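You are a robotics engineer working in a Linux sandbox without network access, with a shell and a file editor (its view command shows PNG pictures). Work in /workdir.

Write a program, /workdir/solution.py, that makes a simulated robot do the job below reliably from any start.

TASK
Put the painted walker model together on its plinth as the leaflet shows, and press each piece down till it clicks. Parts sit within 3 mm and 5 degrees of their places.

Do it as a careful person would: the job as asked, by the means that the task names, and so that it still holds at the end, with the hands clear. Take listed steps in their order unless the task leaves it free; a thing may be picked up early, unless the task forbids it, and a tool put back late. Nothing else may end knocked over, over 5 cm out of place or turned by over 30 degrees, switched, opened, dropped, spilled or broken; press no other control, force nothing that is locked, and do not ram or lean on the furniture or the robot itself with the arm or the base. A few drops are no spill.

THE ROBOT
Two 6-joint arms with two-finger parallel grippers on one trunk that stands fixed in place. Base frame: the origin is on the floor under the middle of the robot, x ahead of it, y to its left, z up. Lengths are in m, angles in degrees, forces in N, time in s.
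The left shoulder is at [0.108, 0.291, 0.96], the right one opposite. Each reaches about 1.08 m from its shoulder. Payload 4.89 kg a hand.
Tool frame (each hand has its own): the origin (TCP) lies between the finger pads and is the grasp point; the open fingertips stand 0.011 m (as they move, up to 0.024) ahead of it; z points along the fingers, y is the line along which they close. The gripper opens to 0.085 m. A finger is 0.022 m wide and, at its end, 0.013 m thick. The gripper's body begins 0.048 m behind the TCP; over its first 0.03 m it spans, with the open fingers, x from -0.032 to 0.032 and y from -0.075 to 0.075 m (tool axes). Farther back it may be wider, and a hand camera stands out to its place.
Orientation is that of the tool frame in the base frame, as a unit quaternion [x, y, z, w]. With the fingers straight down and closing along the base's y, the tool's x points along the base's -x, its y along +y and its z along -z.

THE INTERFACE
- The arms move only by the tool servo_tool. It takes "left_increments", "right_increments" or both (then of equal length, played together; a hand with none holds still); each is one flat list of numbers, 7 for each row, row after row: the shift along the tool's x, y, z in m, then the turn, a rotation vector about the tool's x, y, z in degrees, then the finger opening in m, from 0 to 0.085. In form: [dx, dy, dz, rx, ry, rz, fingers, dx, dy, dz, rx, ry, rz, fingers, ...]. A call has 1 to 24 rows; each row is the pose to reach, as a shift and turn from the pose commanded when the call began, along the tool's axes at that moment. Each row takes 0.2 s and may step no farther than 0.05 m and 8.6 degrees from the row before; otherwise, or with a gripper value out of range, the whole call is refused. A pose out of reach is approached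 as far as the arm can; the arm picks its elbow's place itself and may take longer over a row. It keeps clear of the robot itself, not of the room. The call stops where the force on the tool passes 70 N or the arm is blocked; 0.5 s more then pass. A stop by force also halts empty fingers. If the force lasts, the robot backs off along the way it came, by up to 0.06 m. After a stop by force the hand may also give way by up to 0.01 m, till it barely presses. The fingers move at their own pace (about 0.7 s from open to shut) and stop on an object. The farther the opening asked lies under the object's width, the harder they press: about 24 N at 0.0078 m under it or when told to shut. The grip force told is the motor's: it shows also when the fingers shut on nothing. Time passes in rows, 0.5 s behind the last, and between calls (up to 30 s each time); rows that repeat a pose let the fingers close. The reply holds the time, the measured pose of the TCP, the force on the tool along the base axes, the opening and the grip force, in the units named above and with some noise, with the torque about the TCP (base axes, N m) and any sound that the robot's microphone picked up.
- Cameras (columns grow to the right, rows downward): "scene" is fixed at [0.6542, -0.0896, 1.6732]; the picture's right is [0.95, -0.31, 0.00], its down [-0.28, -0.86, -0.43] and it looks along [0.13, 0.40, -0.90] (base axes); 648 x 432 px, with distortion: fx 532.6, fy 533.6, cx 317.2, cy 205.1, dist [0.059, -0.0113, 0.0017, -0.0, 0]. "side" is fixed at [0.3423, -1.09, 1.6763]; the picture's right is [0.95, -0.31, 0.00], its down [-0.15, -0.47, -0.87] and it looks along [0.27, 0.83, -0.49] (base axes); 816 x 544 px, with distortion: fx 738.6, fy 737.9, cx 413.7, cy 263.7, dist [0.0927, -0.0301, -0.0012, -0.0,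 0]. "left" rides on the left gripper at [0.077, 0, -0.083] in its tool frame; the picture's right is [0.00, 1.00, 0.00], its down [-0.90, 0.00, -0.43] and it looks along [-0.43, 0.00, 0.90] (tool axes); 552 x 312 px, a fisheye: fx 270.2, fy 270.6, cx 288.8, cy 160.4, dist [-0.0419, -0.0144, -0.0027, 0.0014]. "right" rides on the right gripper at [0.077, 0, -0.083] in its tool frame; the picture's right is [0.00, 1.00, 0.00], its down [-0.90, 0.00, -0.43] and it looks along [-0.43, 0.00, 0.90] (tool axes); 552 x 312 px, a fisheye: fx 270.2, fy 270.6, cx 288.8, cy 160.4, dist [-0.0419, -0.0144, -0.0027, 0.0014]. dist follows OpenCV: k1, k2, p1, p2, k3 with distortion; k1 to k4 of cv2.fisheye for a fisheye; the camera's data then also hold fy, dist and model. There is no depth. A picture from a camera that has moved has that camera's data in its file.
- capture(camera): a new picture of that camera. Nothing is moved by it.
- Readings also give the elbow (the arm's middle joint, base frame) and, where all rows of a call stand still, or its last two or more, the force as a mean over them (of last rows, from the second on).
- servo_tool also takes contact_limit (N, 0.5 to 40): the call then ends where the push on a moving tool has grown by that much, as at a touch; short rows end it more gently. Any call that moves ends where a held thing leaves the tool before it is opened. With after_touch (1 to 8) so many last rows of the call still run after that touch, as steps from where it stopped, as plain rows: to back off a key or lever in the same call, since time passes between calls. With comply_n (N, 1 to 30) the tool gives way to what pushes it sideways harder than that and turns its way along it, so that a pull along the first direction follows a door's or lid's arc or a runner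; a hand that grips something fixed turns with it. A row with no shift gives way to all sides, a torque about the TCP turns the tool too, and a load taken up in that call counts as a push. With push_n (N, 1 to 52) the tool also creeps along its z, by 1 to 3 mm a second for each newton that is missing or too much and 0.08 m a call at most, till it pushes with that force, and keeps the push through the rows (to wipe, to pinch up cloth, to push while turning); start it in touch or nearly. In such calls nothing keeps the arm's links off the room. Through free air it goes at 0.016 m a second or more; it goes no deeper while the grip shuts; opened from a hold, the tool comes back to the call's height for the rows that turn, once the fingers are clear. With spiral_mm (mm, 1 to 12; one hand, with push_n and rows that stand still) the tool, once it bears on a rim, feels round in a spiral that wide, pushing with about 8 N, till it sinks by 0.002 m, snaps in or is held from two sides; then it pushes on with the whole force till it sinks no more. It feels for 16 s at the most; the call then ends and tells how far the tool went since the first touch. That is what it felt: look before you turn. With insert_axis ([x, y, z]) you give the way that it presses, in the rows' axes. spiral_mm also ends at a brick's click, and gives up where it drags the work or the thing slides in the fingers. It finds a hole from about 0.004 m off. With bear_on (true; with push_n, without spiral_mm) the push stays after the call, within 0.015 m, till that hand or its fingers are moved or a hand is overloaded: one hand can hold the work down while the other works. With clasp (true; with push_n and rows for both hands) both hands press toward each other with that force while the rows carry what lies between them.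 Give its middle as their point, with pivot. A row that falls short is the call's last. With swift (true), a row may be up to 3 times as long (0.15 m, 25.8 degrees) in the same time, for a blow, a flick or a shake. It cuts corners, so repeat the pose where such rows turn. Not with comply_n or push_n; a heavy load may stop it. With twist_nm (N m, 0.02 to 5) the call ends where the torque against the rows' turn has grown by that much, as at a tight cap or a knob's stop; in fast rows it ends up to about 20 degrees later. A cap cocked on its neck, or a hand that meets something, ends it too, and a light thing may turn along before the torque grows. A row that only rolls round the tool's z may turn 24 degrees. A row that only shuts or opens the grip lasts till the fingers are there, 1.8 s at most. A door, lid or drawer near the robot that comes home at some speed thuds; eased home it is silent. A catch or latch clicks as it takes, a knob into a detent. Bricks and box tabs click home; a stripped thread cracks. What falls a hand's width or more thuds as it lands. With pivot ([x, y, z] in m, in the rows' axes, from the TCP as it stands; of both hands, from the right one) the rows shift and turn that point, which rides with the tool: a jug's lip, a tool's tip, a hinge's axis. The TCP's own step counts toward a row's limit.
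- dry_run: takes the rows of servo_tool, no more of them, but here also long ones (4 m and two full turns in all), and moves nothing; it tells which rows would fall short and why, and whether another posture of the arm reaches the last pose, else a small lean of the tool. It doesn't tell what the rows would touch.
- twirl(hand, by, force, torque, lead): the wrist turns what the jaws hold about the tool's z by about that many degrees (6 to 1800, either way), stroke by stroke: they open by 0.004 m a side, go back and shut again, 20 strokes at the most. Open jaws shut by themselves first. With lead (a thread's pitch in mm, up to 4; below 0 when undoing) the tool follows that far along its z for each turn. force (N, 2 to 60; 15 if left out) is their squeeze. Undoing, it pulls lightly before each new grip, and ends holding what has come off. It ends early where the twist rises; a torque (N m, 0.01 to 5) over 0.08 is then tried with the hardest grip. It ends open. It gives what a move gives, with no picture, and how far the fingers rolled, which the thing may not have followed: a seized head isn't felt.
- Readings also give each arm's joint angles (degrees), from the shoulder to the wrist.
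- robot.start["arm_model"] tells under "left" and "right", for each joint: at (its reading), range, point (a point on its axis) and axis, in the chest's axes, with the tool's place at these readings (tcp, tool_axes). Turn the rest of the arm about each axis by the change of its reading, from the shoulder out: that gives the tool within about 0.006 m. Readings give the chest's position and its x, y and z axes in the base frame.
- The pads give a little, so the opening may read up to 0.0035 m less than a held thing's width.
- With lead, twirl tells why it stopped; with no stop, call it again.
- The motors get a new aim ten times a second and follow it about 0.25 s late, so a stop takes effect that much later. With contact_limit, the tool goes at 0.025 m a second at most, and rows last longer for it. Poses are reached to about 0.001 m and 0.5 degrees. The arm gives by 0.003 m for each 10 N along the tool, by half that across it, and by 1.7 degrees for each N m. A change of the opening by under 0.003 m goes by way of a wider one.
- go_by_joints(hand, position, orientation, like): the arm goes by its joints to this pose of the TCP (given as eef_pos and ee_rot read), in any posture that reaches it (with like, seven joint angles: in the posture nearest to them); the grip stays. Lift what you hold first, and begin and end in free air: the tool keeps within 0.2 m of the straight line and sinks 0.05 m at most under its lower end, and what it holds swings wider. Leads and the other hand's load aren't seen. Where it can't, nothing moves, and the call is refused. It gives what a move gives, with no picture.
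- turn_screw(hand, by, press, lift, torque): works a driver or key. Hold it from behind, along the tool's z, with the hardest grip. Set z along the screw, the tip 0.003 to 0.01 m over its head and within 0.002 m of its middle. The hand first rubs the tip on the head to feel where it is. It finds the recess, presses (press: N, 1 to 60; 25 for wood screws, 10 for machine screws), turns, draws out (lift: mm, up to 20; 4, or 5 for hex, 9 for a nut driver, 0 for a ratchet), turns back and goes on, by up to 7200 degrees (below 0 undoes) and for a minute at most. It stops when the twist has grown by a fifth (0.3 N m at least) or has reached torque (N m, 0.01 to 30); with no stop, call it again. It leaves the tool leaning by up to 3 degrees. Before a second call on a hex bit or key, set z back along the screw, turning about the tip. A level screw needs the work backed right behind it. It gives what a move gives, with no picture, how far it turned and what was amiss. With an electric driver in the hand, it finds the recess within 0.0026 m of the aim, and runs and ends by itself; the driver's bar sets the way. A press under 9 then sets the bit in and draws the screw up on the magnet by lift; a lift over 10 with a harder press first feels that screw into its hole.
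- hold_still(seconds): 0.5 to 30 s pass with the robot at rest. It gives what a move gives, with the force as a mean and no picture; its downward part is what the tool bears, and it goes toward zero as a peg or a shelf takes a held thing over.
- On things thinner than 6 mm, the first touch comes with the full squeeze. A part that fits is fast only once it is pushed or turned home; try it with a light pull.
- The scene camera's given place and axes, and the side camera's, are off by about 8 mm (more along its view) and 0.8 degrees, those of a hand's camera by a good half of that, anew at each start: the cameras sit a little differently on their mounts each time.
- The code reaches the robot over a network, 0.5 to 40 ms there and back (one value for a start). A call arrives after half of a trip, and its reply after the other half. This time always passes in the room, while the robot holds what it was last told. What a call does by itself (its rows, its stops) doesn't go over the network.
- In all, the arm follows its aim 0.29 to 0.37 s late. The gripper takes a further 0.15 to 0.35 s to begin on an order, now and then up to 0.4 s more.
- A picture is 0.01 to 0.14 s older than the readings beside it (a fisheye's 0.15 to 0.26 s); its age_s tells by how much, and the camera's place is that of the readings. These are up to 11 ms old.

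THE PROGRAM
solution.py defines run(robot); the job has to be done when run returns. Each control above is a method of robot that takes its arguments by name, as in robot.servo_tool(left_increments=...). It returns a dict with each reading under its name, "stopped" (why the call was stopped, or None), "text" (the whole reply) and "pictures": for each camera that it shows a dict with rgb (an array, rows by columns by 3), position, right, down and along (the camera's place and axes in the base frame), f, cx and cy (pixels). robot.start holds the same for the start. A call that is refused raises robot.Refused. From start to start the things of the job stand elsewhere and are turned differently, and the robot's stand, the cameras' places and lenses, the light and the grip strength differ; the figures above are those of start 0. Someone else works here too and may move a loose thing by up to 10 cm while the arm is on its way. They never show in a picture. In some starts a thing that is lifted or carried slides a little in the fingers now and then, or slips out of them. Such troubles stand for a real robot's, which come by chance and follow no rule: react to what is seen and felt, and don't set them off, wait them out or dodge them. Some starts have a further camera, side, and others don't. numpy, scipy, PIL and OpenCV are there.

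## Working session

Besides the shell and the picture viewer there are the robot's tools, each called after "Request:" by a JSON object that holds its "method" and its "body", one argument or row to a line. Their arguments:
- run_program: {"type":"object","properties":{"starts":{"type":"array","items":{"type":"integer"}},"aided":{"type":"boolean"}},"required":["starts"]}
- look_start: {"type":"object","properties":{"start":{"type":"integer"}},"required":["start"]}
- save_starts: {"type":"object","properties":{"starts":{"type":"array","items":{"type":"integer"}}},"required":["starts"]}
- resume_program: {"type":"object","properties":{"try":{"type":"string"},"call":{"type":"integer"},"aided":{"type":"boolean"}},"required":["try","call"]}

Start 0 reads:
time_s: 0.0
left_eef_pos: [0.6088, 0.4813, 1.0129]
left_ee_rot: [0.0, 1.0, 0.0, 0.0]
left_contact_force: [0.1, -0.9, 1.0]
left_wrist_torque: [-0.03, -0.04, 0.0]
left_grip_width: 0.0851
left_finger_force: 0.1
left_joint angles: [-20.5, 8.7, 0.0, 100.0, 108.6, 90.0, -20.5]
left_elbow: [0.1245, 0.4354, 1.3823]
right_eef_pos: [0.5561, -0.0703, 1.0632]
right_ee_rot: [0.001, 1.0, 0.001, 0.0]
right_contact_force: [0.0, 0.4, -0.1]
right_wrist_torque: [0.01, 0.0, 0.03]
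right_grip_width: 0.0854
right_finger_force: 0.2
right_joint angles: [22.4, 14.4, 0.0, 85.4, 99.8, 90.0, 22.5]
right_elbow: [0.1546, -0.3708, 1.3734]
chest position: [-0.0001, 0.0001, 0.9599]
chest axes: [[1.0, -0.0004, 0.0], [0.0004, 1.0, 0.0], [0.0, 0.0, 1.0]]
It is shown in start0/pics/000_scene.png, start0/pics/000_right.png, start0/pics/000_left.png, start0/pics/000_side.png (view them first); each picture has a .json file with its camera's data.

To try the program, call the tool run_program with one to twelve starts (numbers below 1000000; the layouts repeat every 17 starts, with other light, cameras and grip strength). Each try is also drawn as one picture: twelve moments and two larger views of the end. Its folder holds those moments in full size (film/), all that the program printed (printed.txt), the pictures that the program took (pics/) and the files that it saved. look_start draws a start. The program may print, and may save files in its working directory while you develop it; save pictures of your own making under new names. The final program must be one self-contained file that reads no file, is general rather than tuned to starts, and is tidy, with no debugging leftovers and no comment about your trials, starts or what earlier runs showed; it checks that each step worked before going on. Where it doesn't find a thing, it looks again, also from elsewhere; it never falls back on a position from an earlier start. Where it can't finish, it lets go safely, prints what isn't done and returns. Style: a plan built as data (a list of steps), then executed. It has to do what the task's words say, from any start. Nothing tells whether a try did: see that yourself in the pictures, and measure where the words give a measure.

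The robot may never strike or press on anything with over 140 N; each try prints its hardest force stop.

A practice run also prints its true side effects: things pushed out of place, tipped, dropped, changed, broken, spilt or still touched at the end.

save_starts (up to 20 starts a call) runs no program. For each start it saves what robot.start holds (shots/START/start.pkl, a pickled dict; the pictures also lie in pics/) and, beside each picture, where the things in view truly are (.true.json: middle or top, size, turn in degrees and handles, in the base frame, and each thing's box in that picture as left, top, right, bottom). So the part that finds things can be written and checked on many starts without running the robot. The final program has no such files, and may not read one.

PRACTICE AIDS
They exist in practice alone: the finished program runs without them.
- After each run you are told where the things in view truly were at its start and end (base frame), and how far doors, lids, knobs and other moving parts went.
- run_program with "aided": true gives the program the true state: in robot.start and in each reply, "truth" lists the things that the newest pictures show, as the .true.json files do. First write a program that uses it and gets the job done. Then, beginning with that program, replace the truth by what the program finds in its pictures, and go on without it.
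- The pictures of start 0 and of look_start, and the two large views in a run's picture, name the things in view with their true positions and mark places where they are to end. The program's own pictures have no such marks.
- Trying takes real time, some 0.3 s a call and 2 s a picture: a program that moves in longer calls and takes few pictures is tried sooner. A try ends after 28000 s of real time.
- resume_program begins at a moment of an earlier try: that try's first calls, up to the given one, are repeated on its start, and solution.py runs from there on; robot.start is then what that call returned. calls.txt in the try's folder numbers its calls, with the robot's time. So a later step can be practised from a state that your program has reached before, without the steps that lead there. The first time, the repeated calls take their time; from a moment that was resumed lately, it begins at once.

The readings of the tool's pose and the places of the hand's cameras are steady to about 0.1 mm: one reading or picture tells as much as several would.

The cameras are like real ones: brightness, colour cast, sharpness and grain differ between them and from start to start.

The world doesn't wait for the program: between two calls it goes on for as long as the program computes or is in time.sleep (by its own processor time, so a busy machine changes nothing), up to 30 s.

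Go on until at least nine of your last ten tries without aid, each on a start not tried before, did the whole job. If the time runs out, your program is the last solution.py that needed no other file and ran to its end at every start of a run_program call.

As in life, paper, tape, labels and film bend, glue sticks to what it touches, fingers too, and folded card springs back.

```bash
cd /workdir; ls -laR . | head -50; cat start0/pics/*.json; nproc; free -g
```

```text
.:
total 16
drwxr-xr-x  4 agent agent 4096 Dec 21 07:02 .
drwxr-xr-x 22 root  root  4096 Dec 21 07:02 ..
drwxr-xr-x  2 agent agent 4096 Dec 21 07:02 pics
drwxr-xr-x  3 agent agent 4096 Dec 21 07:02 start0

./pics:
total 8
drwxr-xr-x 2 agent agent 4096 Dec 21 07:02 .
drwxr-xr-x 4 agent agent 4096 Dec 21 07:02 ..

./start0:
total 12
drwxr-xr-x 3 agent agent 4096 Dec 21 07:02 .
drwxr-xr-x 4 agent agent 4096 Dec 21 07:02 ..
drwxr-xr-x 2 agent agent 4096 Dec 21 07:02 pics

./start0/pics:
total 1604
drwxr-xr-x 2 agent agent   4096 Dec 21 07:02 .
drwxr-xr-x 3 agent agent   4096 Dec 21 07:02 ..
-rw-r--r-- 1 agent agent    273 Jan  1  1970 000_left.json
-rw-r--r-- 1 agent agent 254686 Jan  1  1970 000_left.png
-rw-r--r-- 1 agent agent    270 Jan  1  1970 000_right.json
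-rw-r--r-- 1 agent agent 246127 Jan  1  1970 000_right.png
-rw-r--r-- 1 agent agent    273 Jan  1  1970 000_scene.json
-rw-r--r-- 1 agent agent 446966 Jan  1  1970 000_scene.png
-rw-r--r-- 1 agent agent    274 Jan  1  1970 000_side.json
-rw-r--r-- 1 agent agent 656744 Jan  1  1970 000_side.png
{"position": [0.5317, 0.4812, 1.0954], "right": [-0.0011, 1.0, 0.0007], "down": [0.9031, 0.0007, 0.4294], "along": [0.4294, 0.0011, -0.9031], "f": 270.2, "cx": 288.8, "cy": 160.4, "fy": 270.6, "dist": [-0.0419, -0.0144, -0.0027, 0.0014], "model": "fisheye", "age_s": 0.208}{"position": [0.4794, -0.0697, 1.1457], "right": [-0.0008, 1.0, 0.0014], "down": [0.9029, 0.0001, 0.43], "along": [0.43, 0.0016, -0.9029], "f": 270.2, "cx": 288.8, "cy": 160.4, "fy": 270.6, "dist": [-0.0419, -0.0144, -0.0027, 0.0014], "model": "fisheye", "age_s": 0.226}{"position": [0.6542, -0.0896, 1.6732], "right": [0.9493, -0.3143, 0.0], "down": [-0.2843, -0.8587, -0.4264], "along": [0.134, 0.4047, -0.9046], "f": 532.6, "cx": 317.2, "cy": 205.1, "fy": 533.6, "dist": [0.059, -0.0113, 0.0017, -0.0, 0], "model": "radial", "age_s": 0.025}{"position": [0.3423, -1.09, 1.6763], "right": [0.9506, -0.3103, 0.0], "down": [-0.1532, -0.4693, -0.8696], "along": [0.2699, 0.8267, -0.4937], "f": 738.6, "cx": 413.7, "cy": 263.7, "fy": 737.9, "dist": [0.0927, -0.0301, -0.0012, -0.0, 0], "model": "radial", "age_s": 0.025}2
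               total        used        free      shared  buff/cache   available
Mem:               3           0           3           0           0           3
Swap:              0           0           0
```

View /workdir/start0/pics/000_scene.png

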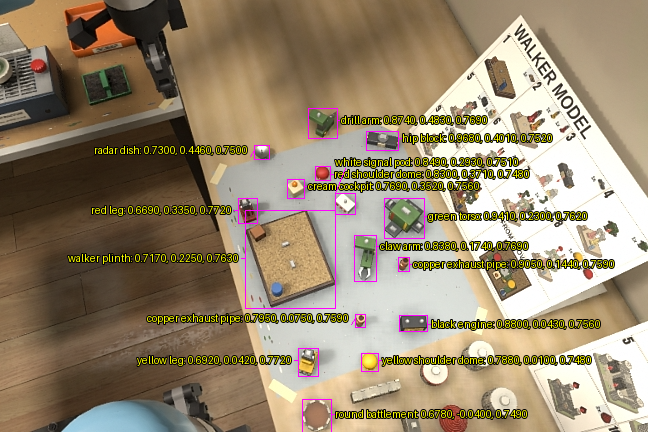

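View /workdir/start0/pics/000_right.png

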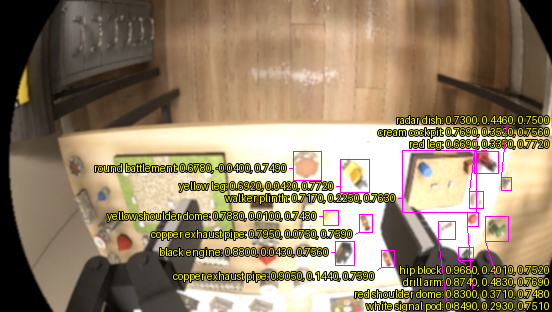

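View /workdir/start0/pics/000_left.png

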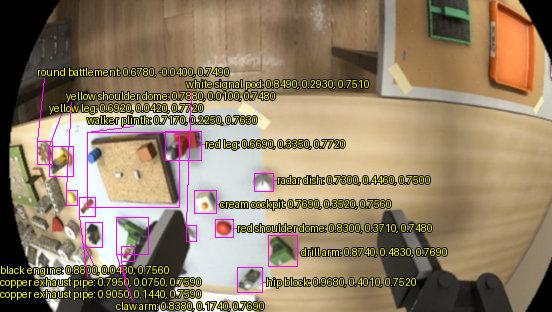

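View /workdir/start0/pics/000_side.png

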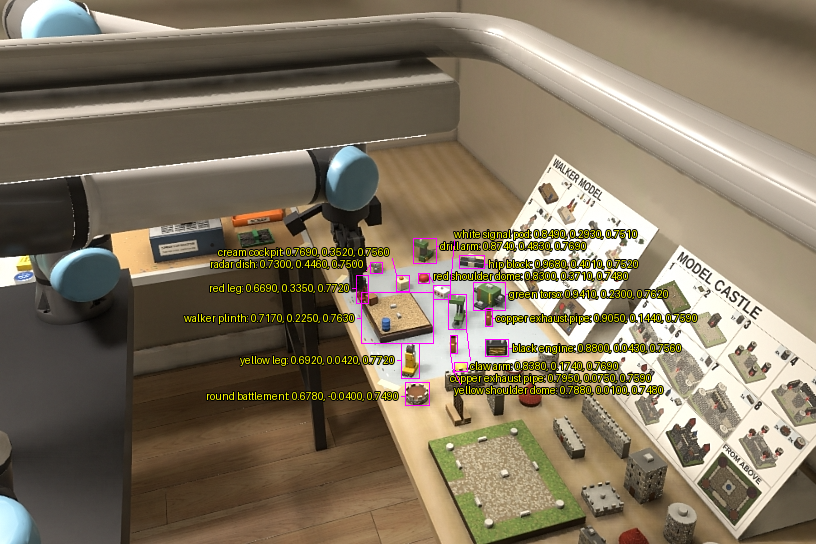

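Request:
{"method": "save_starts", "body": {
  "starts": [0,1,2,3,4,5,6,7,8,9,10,11,12,13,14,15,16]
}}

```text
shots/0: start.pkl, pics/000_scene.true.json, pics/000_right.true.json, pics/000_left.true.json, pics/000_side.true.json
shots/1: start.pkl, pics/000_scene.true.json, pics/000_right.true.json, pics/000_left.true.json, pics/000_side.true.json
shots/2: start.pkl, pics/000_scene.true.json, pics/000_right.true.json, pics/000_left.true.json, pics/000_side.true.json
shots/3: start.pkl, pics/000_scene.true.json, pics/000_right.true.json, pics/000_left.true.json, pics/000_side.true.json
shots/4: start.pkl, pics/000_scene.true.json, pics/000_right.true.json, pics/000_left.true.json, pics/000_side.true.json
shots/5: start.pkl, pics/000_scene.true.json, pics/000_right.true.json, pics/000_left.true.json, pics/000_side.true.json
shots/6: start.pkl, pics/000_scene.true.json, pics/000_right.true.json, pics/000_left.true.json, pics/000_side.true.json
shots/7: start.pkl, pics/000_scene.true.json, pics/000_right.true.json, pics/000_left.true.json, pics/000_side.true.json
shots/8: start.pkl, pics/000_scene.true.json, pics/000_right.true.json, pics/000_left.true.json, pics/000_side.true.json
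shots/9: start.pkl, pics/000_scene.true.json, pics/000_right.true.json, pics/000_left.true.json, pics/000_side.true.json
shots/10: start.pkl, pics/000_scene.true.json, pics/000_right.true.json, pics/000_left.true.json, pics/000_side.true.json
shots/11: start.pkl, pics/000_scene.true.json, pics/000_right.true.json, pics/000_left.true.json, pics/000_side.true.json
shots/12: start.pkl, pics/000_scene.true.json, pics/000_right.true.json, pics/000_left.true.json, pics/000_side.true.json
shots/13: start.pkl, pics/000_scene.true.json, pics/000_right.true.json, pics/000_left.true.json, pics/000_side.true.json
shots/14: start.pkl, pics/000_scene.true.json, pics/000_right.true.json, pics/000_left.true.json, pics/000_side.true.json
shots/15: start.pkl, pics/000_scene.true.json, pics/000_right.true.json, pics/000_left.true.json, pics/000_side.true.json
shots/16: start.pkl, pics/000_scene.true.json, pics/000_right.true.json, pics/000_left.true.json, pics/000_side.true.json
```

```bash
cd /workdir; ls -R . | head -80; python3 -c "import numpy, scipy, cv2, PIL, sys; print(sys.version, numpy.__version__, scipy.__version__, cv2.__version__, PIL.__version__)"; pip list 2>/dev/null; which gcc g++ cc
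```

```text
.:
pics
shots
start0

./pics:

./shots:
0
1
10
11
12
13
14
15
16
2
3
4
5
6
7
8
9

./shots/0:
pics
start.pkl

./shots/0/pics:
000_left.json
000_left.png
000_left.true.json
000_right.json
000_right.png
000_right.true.json
000_scene.json
000_scene.png
000_scene.true.json
000_side.json
000_side.png
000_side.true.json

./shots/1:
pics
start.pkl

./shots/1/pics:
000_left.json
000_left.png
000_left.true.json
000_right.json
000_right.png
000_right.true.json
000_scene.json
000_scene.png
000_scene.true.json
000_side.json
000_side.png
000_side.true.json

./shots/10:
pics
start.pkl

./shots/10/pics:
000_left.json
000_left.png
000_left.true.json
000_right.json
000_right.png
000_right.true.json
000_scene.json
000_scene.png
000_scene.true.json
000_side.json
000_side.png
000_side.true.json

3.13.15 (main, Aug  5 2026, 12:25:43) [GCC 15.3.0] 2.3.5 1.16.1 4.12.0 12.3.0which: no gcc in (/usr/local/sbin:/usr/local/bin:/usr/sbin:/usr/bin:/sbin:/bin)
which: no g++ in (/usr/local/sbin:/usr/local/bin:/usr/sbin:/usr/bin:/sbin:/bin)
which: no cc in (/usr/local/sbin:/usr/local/bin:/usr/sbin:/usr/bin:/sbin:/bin)
```

```bash
cd /workdir; cat shots/0/pics/000_scene.true.json; echo; python3 -c "
import pickle
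d=pickle.load(open('shots/0/start.pkl','rb'))
for k,v in d.items():
    if k=='pictures':
        for c,p in v.items(): print(c,{a:(b if a!='rgb' else b.shape) for a,b in p.items()})
    else: print(k,':',v)
"
```

```text
{"time_s": 0.0, "things": [{"name": "walker plinth", "centre": [0.717, 0.225, 0.763], "size": [0.15, 0.12, 0.047], "yaw": -89.0, "tilt": 0, "foot_top_z": [0.74, 0.787], "box": [245, 210, 335, 308]}, {"name": "red leg", "centre": [0.669, 0.335, 0.772], "size": [0.024, 0.035, 0.065], "yaw": -179.0, "tilt": 0, "foot_top_z": [0.74, 0.805], "box": [238, 198, 257, 223]}, {"name": "yellow leg", "centre": [0.692, 0.042, 0.772], "size": [0.024, 0.035, 0.065], "yaw": -37.0, "tilt": 0, "foot_top_z": [0.74, 0.805], "box": [298, 348, 318, 376]}, {"name": "hip block", "centre": [0.968, 0.401, 0.752], "size": [0.06, 0.022, 0.025], "yaw": -32.0, "tilt": 0, "foot_top_z": [0.74, 0.765], "box": [366, 131, 398, 150]}, {"name": "green torso", "centre": [0.941, 0.23, 0.762], "size": [0.082, 0.079, 0.045], "yaw": -62.0, "tilt": 0, "foot_top_z": [0.74, 0.785], "box": [384, 198, 424, 238]}, {"name": "cream cockpit", "centre": [0.769, 0.352, 0.756], "size": [0.025, 0.025, 0.032], "yaw": -165.0, "tilt": 0, "foot_top_z": [0.74, 0.772], "box": [287, 179, 304, 198]}, {"name": "black engine", "centre": [0.88, 0.043, 0.756], "size": [0.042, 0.021, 0.033], "yaw": 163.0, "tilt": 0, "foot_top_z": [0.74, 0.773], "box": [399, 315, 427, 331]}, {"name": "copper exhaust pipe", "centre": [0.795, 0.075, 0.759], "size": [0.014, 0.014, 0.038], "yaw": 160.0, "tilt": 0, "foot_top_z": [0.74, 0.778], "box": [355, 314, 365, 327]}, {"name": "copper exhaust pipe", "centre": [0.905, 0.144, 0.759], "size": [0.014, 0.014, 0.038], "yaw": -112.0, "tilt": 0, "foot_top_z": [0.74, 0.778], "box": [398, 257, 409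, 271]}, {"name": "drill arm", "centre": [0.874, 0.483, 0.769], "size": [0.037, 0.067, 0.059], "yaw": 127.0, "tilt": 0, "foot_top_z": [0.74, 0.799], "box": [308, 108, 337, 138]}, {"name": "red shoulder dome", "centre": [0.83, 0.371, 0.748], "size": [0.028, 0.028, 0.016], "yaw": -166.0, "tilt": 0, "foot_top_z": [0.74, 0.756], "box": [315, 166, 330, 180]}, {"name": "claw arm", "centre": [0.838, 0.174, 0.769], "size": [0.038, 0.065, 0.059], "yaw": -31.0, "tilt": 0, "foot_top_z": [0.74, 0.799], "box": [354, 235, 376, 281]}, {"name": "yellow shoulder dome", "centre": [0.788, 0.01, 0.748], "size": [0.028, 0.028, 0.016], "yaw": 114.0, "tilt": 0, "foot_top_z": [0.74, 0.756], "box": [361, 353, 378, 371]}, {"name": "white signal pod", "centre": [0.849, 0.293, 0.751], "size": [0.034, 0.022, 0.023], "yaw": -62.0, "tilt": 0, "foot_top_z": [0.74, 0.763], "box": [335, 193, 355, 214]}, {"name": "radar dish", "centre": [0.73, 0.446, 0.75], "size": [0.028, 0.028, 0.02], "yaw": -137.0, "tilt": 0, "foot_top_z": [0.74, 0.76], "box": [254, 145, 269, 159]}, {"name": "round battlement", "centre": [0.678, -0.04, 0.749], "size": [0.045, 0.045, 0.019], "yaw": -90.0, "tilt": 0, "foot_top_z": [0.74, 0.759], "box": [302, 399, 331, 432]}]}
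stopped : None
text : time_s: 0.0
left_eef_pos: [0.6088, 0.4813, 1.0129]
left_ee_rot: [0.0, 1.0, 0.0, 0.0]
left_contact_force: [0.1, -0.9, 1.0]
left_wrist_torque: [-0.03, -0.04, 0.0]
left_grip_width: 0.0851
left_finger_force: 0.1
left_joint angles: [-20.5, 8.7, 0.0, 100.0, 108.6, 90.0, -20.5]
left_elbow: [0.1245, 0.4354, 1.3823]
right_eef_pos: [0.5561, -0.0703, 1.0632]
right_ee_rot: [0.001, 1.0, 0.001, 0.0]
right_contact_force: [0.0, 0.4, -0.1]
right_wrist_torque: [0.01, 0.0, 0.03]
right_grip_width: 0.0854
right_finger_force: 0.2
right_joint angles: [22.4, 14.4, 0.0, 85.4, 99.8, 90.0, 22.5]
right_elbow: [0.1546, -0.3708, 1.3734]
chest position: [-0.0001, 0.0001, 0.9599]
chest axes: [[1.0, -0.0004, 0.0], [0.0004, 1.0, 0.0], [0.0, 0.0, 1.0]]
time_s : 0.0
left_eef_pos : [0.6088, 0.4813, 1.0129]
left_ee_rot : [0.0, 1.0, 0.0, 0.0]
left_contact_force : [0.1, -0.9, 1.0]
left_wrist_torque : [-0.03, -0.04, 0.0]
left_grip_width : 0.0851
left_finger_force : 0.1
left_joint angles : [-20.5, 8.7, 0.0, 100.0, 108.6, 90.0, -20.5]
left_elbow : [0.1245, 0.4354, 1.3823]
right_eef_pos : [0.5561, -0.0703, 1.0632]
right_ee_rot : [0.001, 1.0, 0.001, 0.0]
right_contact_force : [0.0, 0.4, -0.1]
right_wrist_torque : [0.01, 0.0, 0.03]
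right_grip_width : 0.0854
right_finger_force : 0.2
right_joint angles : [22.4, 14.4, 0.0, 85.4, 99.8, 90.0, 22.5]
right_elbow : [0.1546, -0.3708, 1.3734]
chest position : [-0.0001, 0.0001, 0.9599]
chest axes : [[1.0, -0.0004, 0.0], [0.0004, 1.0, 0.0], [0.0, 0.0, 1.0]]
scene {'position': array([ 0.6542, -0.0896,  1.6732]), 'right': array([ 0.9493, -0.3143,  0.    ]), 'down': array([-0.2843, -0.8587, -0.4264]), 'along': array([ 0.134 ,  0.4047, -0.9046]), 'f': 532.6, 'cx': 317.2, 'cy': 205.1, 'fy': 533.6, 'dist': array([ 0.059 , -0.0113,  0.0017, -0.    ,  0.    ]), 'model': 'radial', 'age_s': 0.025, 'rgb': (432, 648, 3)}
right {'position': array([ 0.4794, -0.0697,  1.1457]), 'right': array([-8.0e-04,  1.0e+00,  1.4e-03]), 'down': array([9.029e-01, 1.000e-04, 4.300e-01]), 'along': array([ 0.43  ,  0.0016, -0.9029]), 'f': 270.2, 'cx': 288.8, 'cy': 160.4, 'fy': 270.6, 'dist': array([-0.0419, -0.0144, -0.0027,  0.0014]), 'model': 'fisheye', 'age_s': 0.226, 'rgb': (312, 552, 3)}
left {'position': array([0.5317, 0.4812, 1.0954]), 'right': array([-1.1e-03,  1.0e+00,  7.0e-04]), 'down': array([9.031e-01, 7.000e-04, 4.294e-01]), 'along': array([ 0.4294,  0.0011, -0.9031]), 'f': 270.2, 'cx': 288.8, 'cy': 160.4, 'fy': 270.6, 'dist': array([-0.0419, -0.0144, -0.0027,  0.0014]), 'model': 'fisheye', 'age_s': 0.208, 'rgb': (312, 552, 3)}
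side {'position': array([ 0.3423, -1.09  ,  1.6763]), 'right': array([ 0.9506, -0.3103,  0.    ]), 'down': array([-0.1532, -0.4693, -0.8696]), 'along': array([ 0.2699,  0.8267, -0.4937]), 'f': 738.6, 'cx': 413.7, 'cy': 263.7, 'fy': 737.9, 'dist': array([ 0.0927, -0.0301, -0.0012, -0.    ,  0.    ]), 'model': 'radial', 'age_s': 0.025, 'rgb': (544, 816, 3)}
arm_model : {'left': {'at': [-20.45, 8.67, 0.0, 99.96, 108.63, 90.0, -20.48], 'range': [[-170.0, 170.0], [-95.0, 112.0], [0.0, 0.0], [2.0, 164.0], [-66.0, 273.0], [-170.0, 170.0], [-175.0, 175.0]], 'point': [[0.06, 0.42, 0.0], [0.1082, 0.2907, 0.0], [0.1082, 0.2907, 0.0], [0.1225, 0.4358, 0.4201], [0.4706, 0.5656, 0.2949], [0.5149, 0.4466, 0.2949], [0.6086, 0.4816, 0.1949]], 'axis': [[0.0, 0.0, -1.0], [-0.3494, 0.937, 0.0], [0.0, 0.0, 0.0], [-0.3494, 0.937, 0.0], [0.3494, -0.937, 0.0], [0.937, 0.3494, 0.0], [0.0, 0.0, 1.0]], 'slides': [False, False, False, False, False, False, False], 'tcp': [0.6086, 0.4816, 0.0529], 'tool_axes': [[-1.0, 0.0004, 0.0], [0.0004, 1.0, 0.0], [0.0, 0.0, -1.0]]}, 'right': {'at': [22.42, 14.36, 0.0, 85.4, 99.81, 89.96, 22.46], 'range': [[-170.0, 170.0], [-95.0, 112.0], [0.0, 0.0], [2.0, 164.0], [-66.0, 273.0], [-170.0, 170.0], [-175.0, 175.0]], 'point': [[0.06, -0.42, 0.0], [0.0074, -0.2924, 0.0], [0.0074, -0.2924, 0.0], [0.1548, -0.3733, 0.4117], [0.5119, -0.226, 0.3453], [0.4635, -0.1086, 0.3453], [0.556, -0.0703, 0.2453]], 'axis': [[0.0, 0.0, 1.0], [-0.3814, 0.9244, 0.0], [0.0, 0.0, 0.0], [-0.3814, 0.9244, 0.0], [0.3814, -0.9244, 0.0], [-0.9244, -0.3814, -0.0008], [0.0005, 0.001, -1.0]], 'slides': [False, False, False, False, False, False, False], 'tcp': [0.556, -0.0702, 0.1033], 'tool_axes': [[-1.0, 0.0007, -0.0005], [0.0007, 1.0, 0.001], [0.0005, 0.001, -1.0]]}}
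```

```bash
cd /workdir; mkdir -p v; python3 -c "
import cv2,numpy as np
ims=[cv2.imread(f'shots/{i}/pics/000_scene.png') for i in range(17)]
print([i.shape for i in ims])
for k in range(3):
    s=ims[k*6:k*6+6]
    while len(s)<6: s.append(np.zeros_like(ims[0]))
    cv2.imwrite(f'v/sc{k}.png',np.vstack([np.hstack(s[:3]),np.hstack(s[3:])]))
cv2.imwrite('v/s0.png',cv2.resize(ims[0],None,fx=3,fy=3,interpolation=cv2.INTER_CUBIC))
"
```

```text
[(432, 648, 3), (432, 648, 3), (432, 648, 3), (432, 648, 3), (432, 648, 3), (432, 648, 3), (432, 648, 3), (432, 648, 3), (432, 648, 3), (432, 648, 3), (432, 648, 3), (432, 648, 3), (432, 648, 3), (432, 648, 3), (432, 648, 3), (432, 648, 3), (432, 648, 3)]
```

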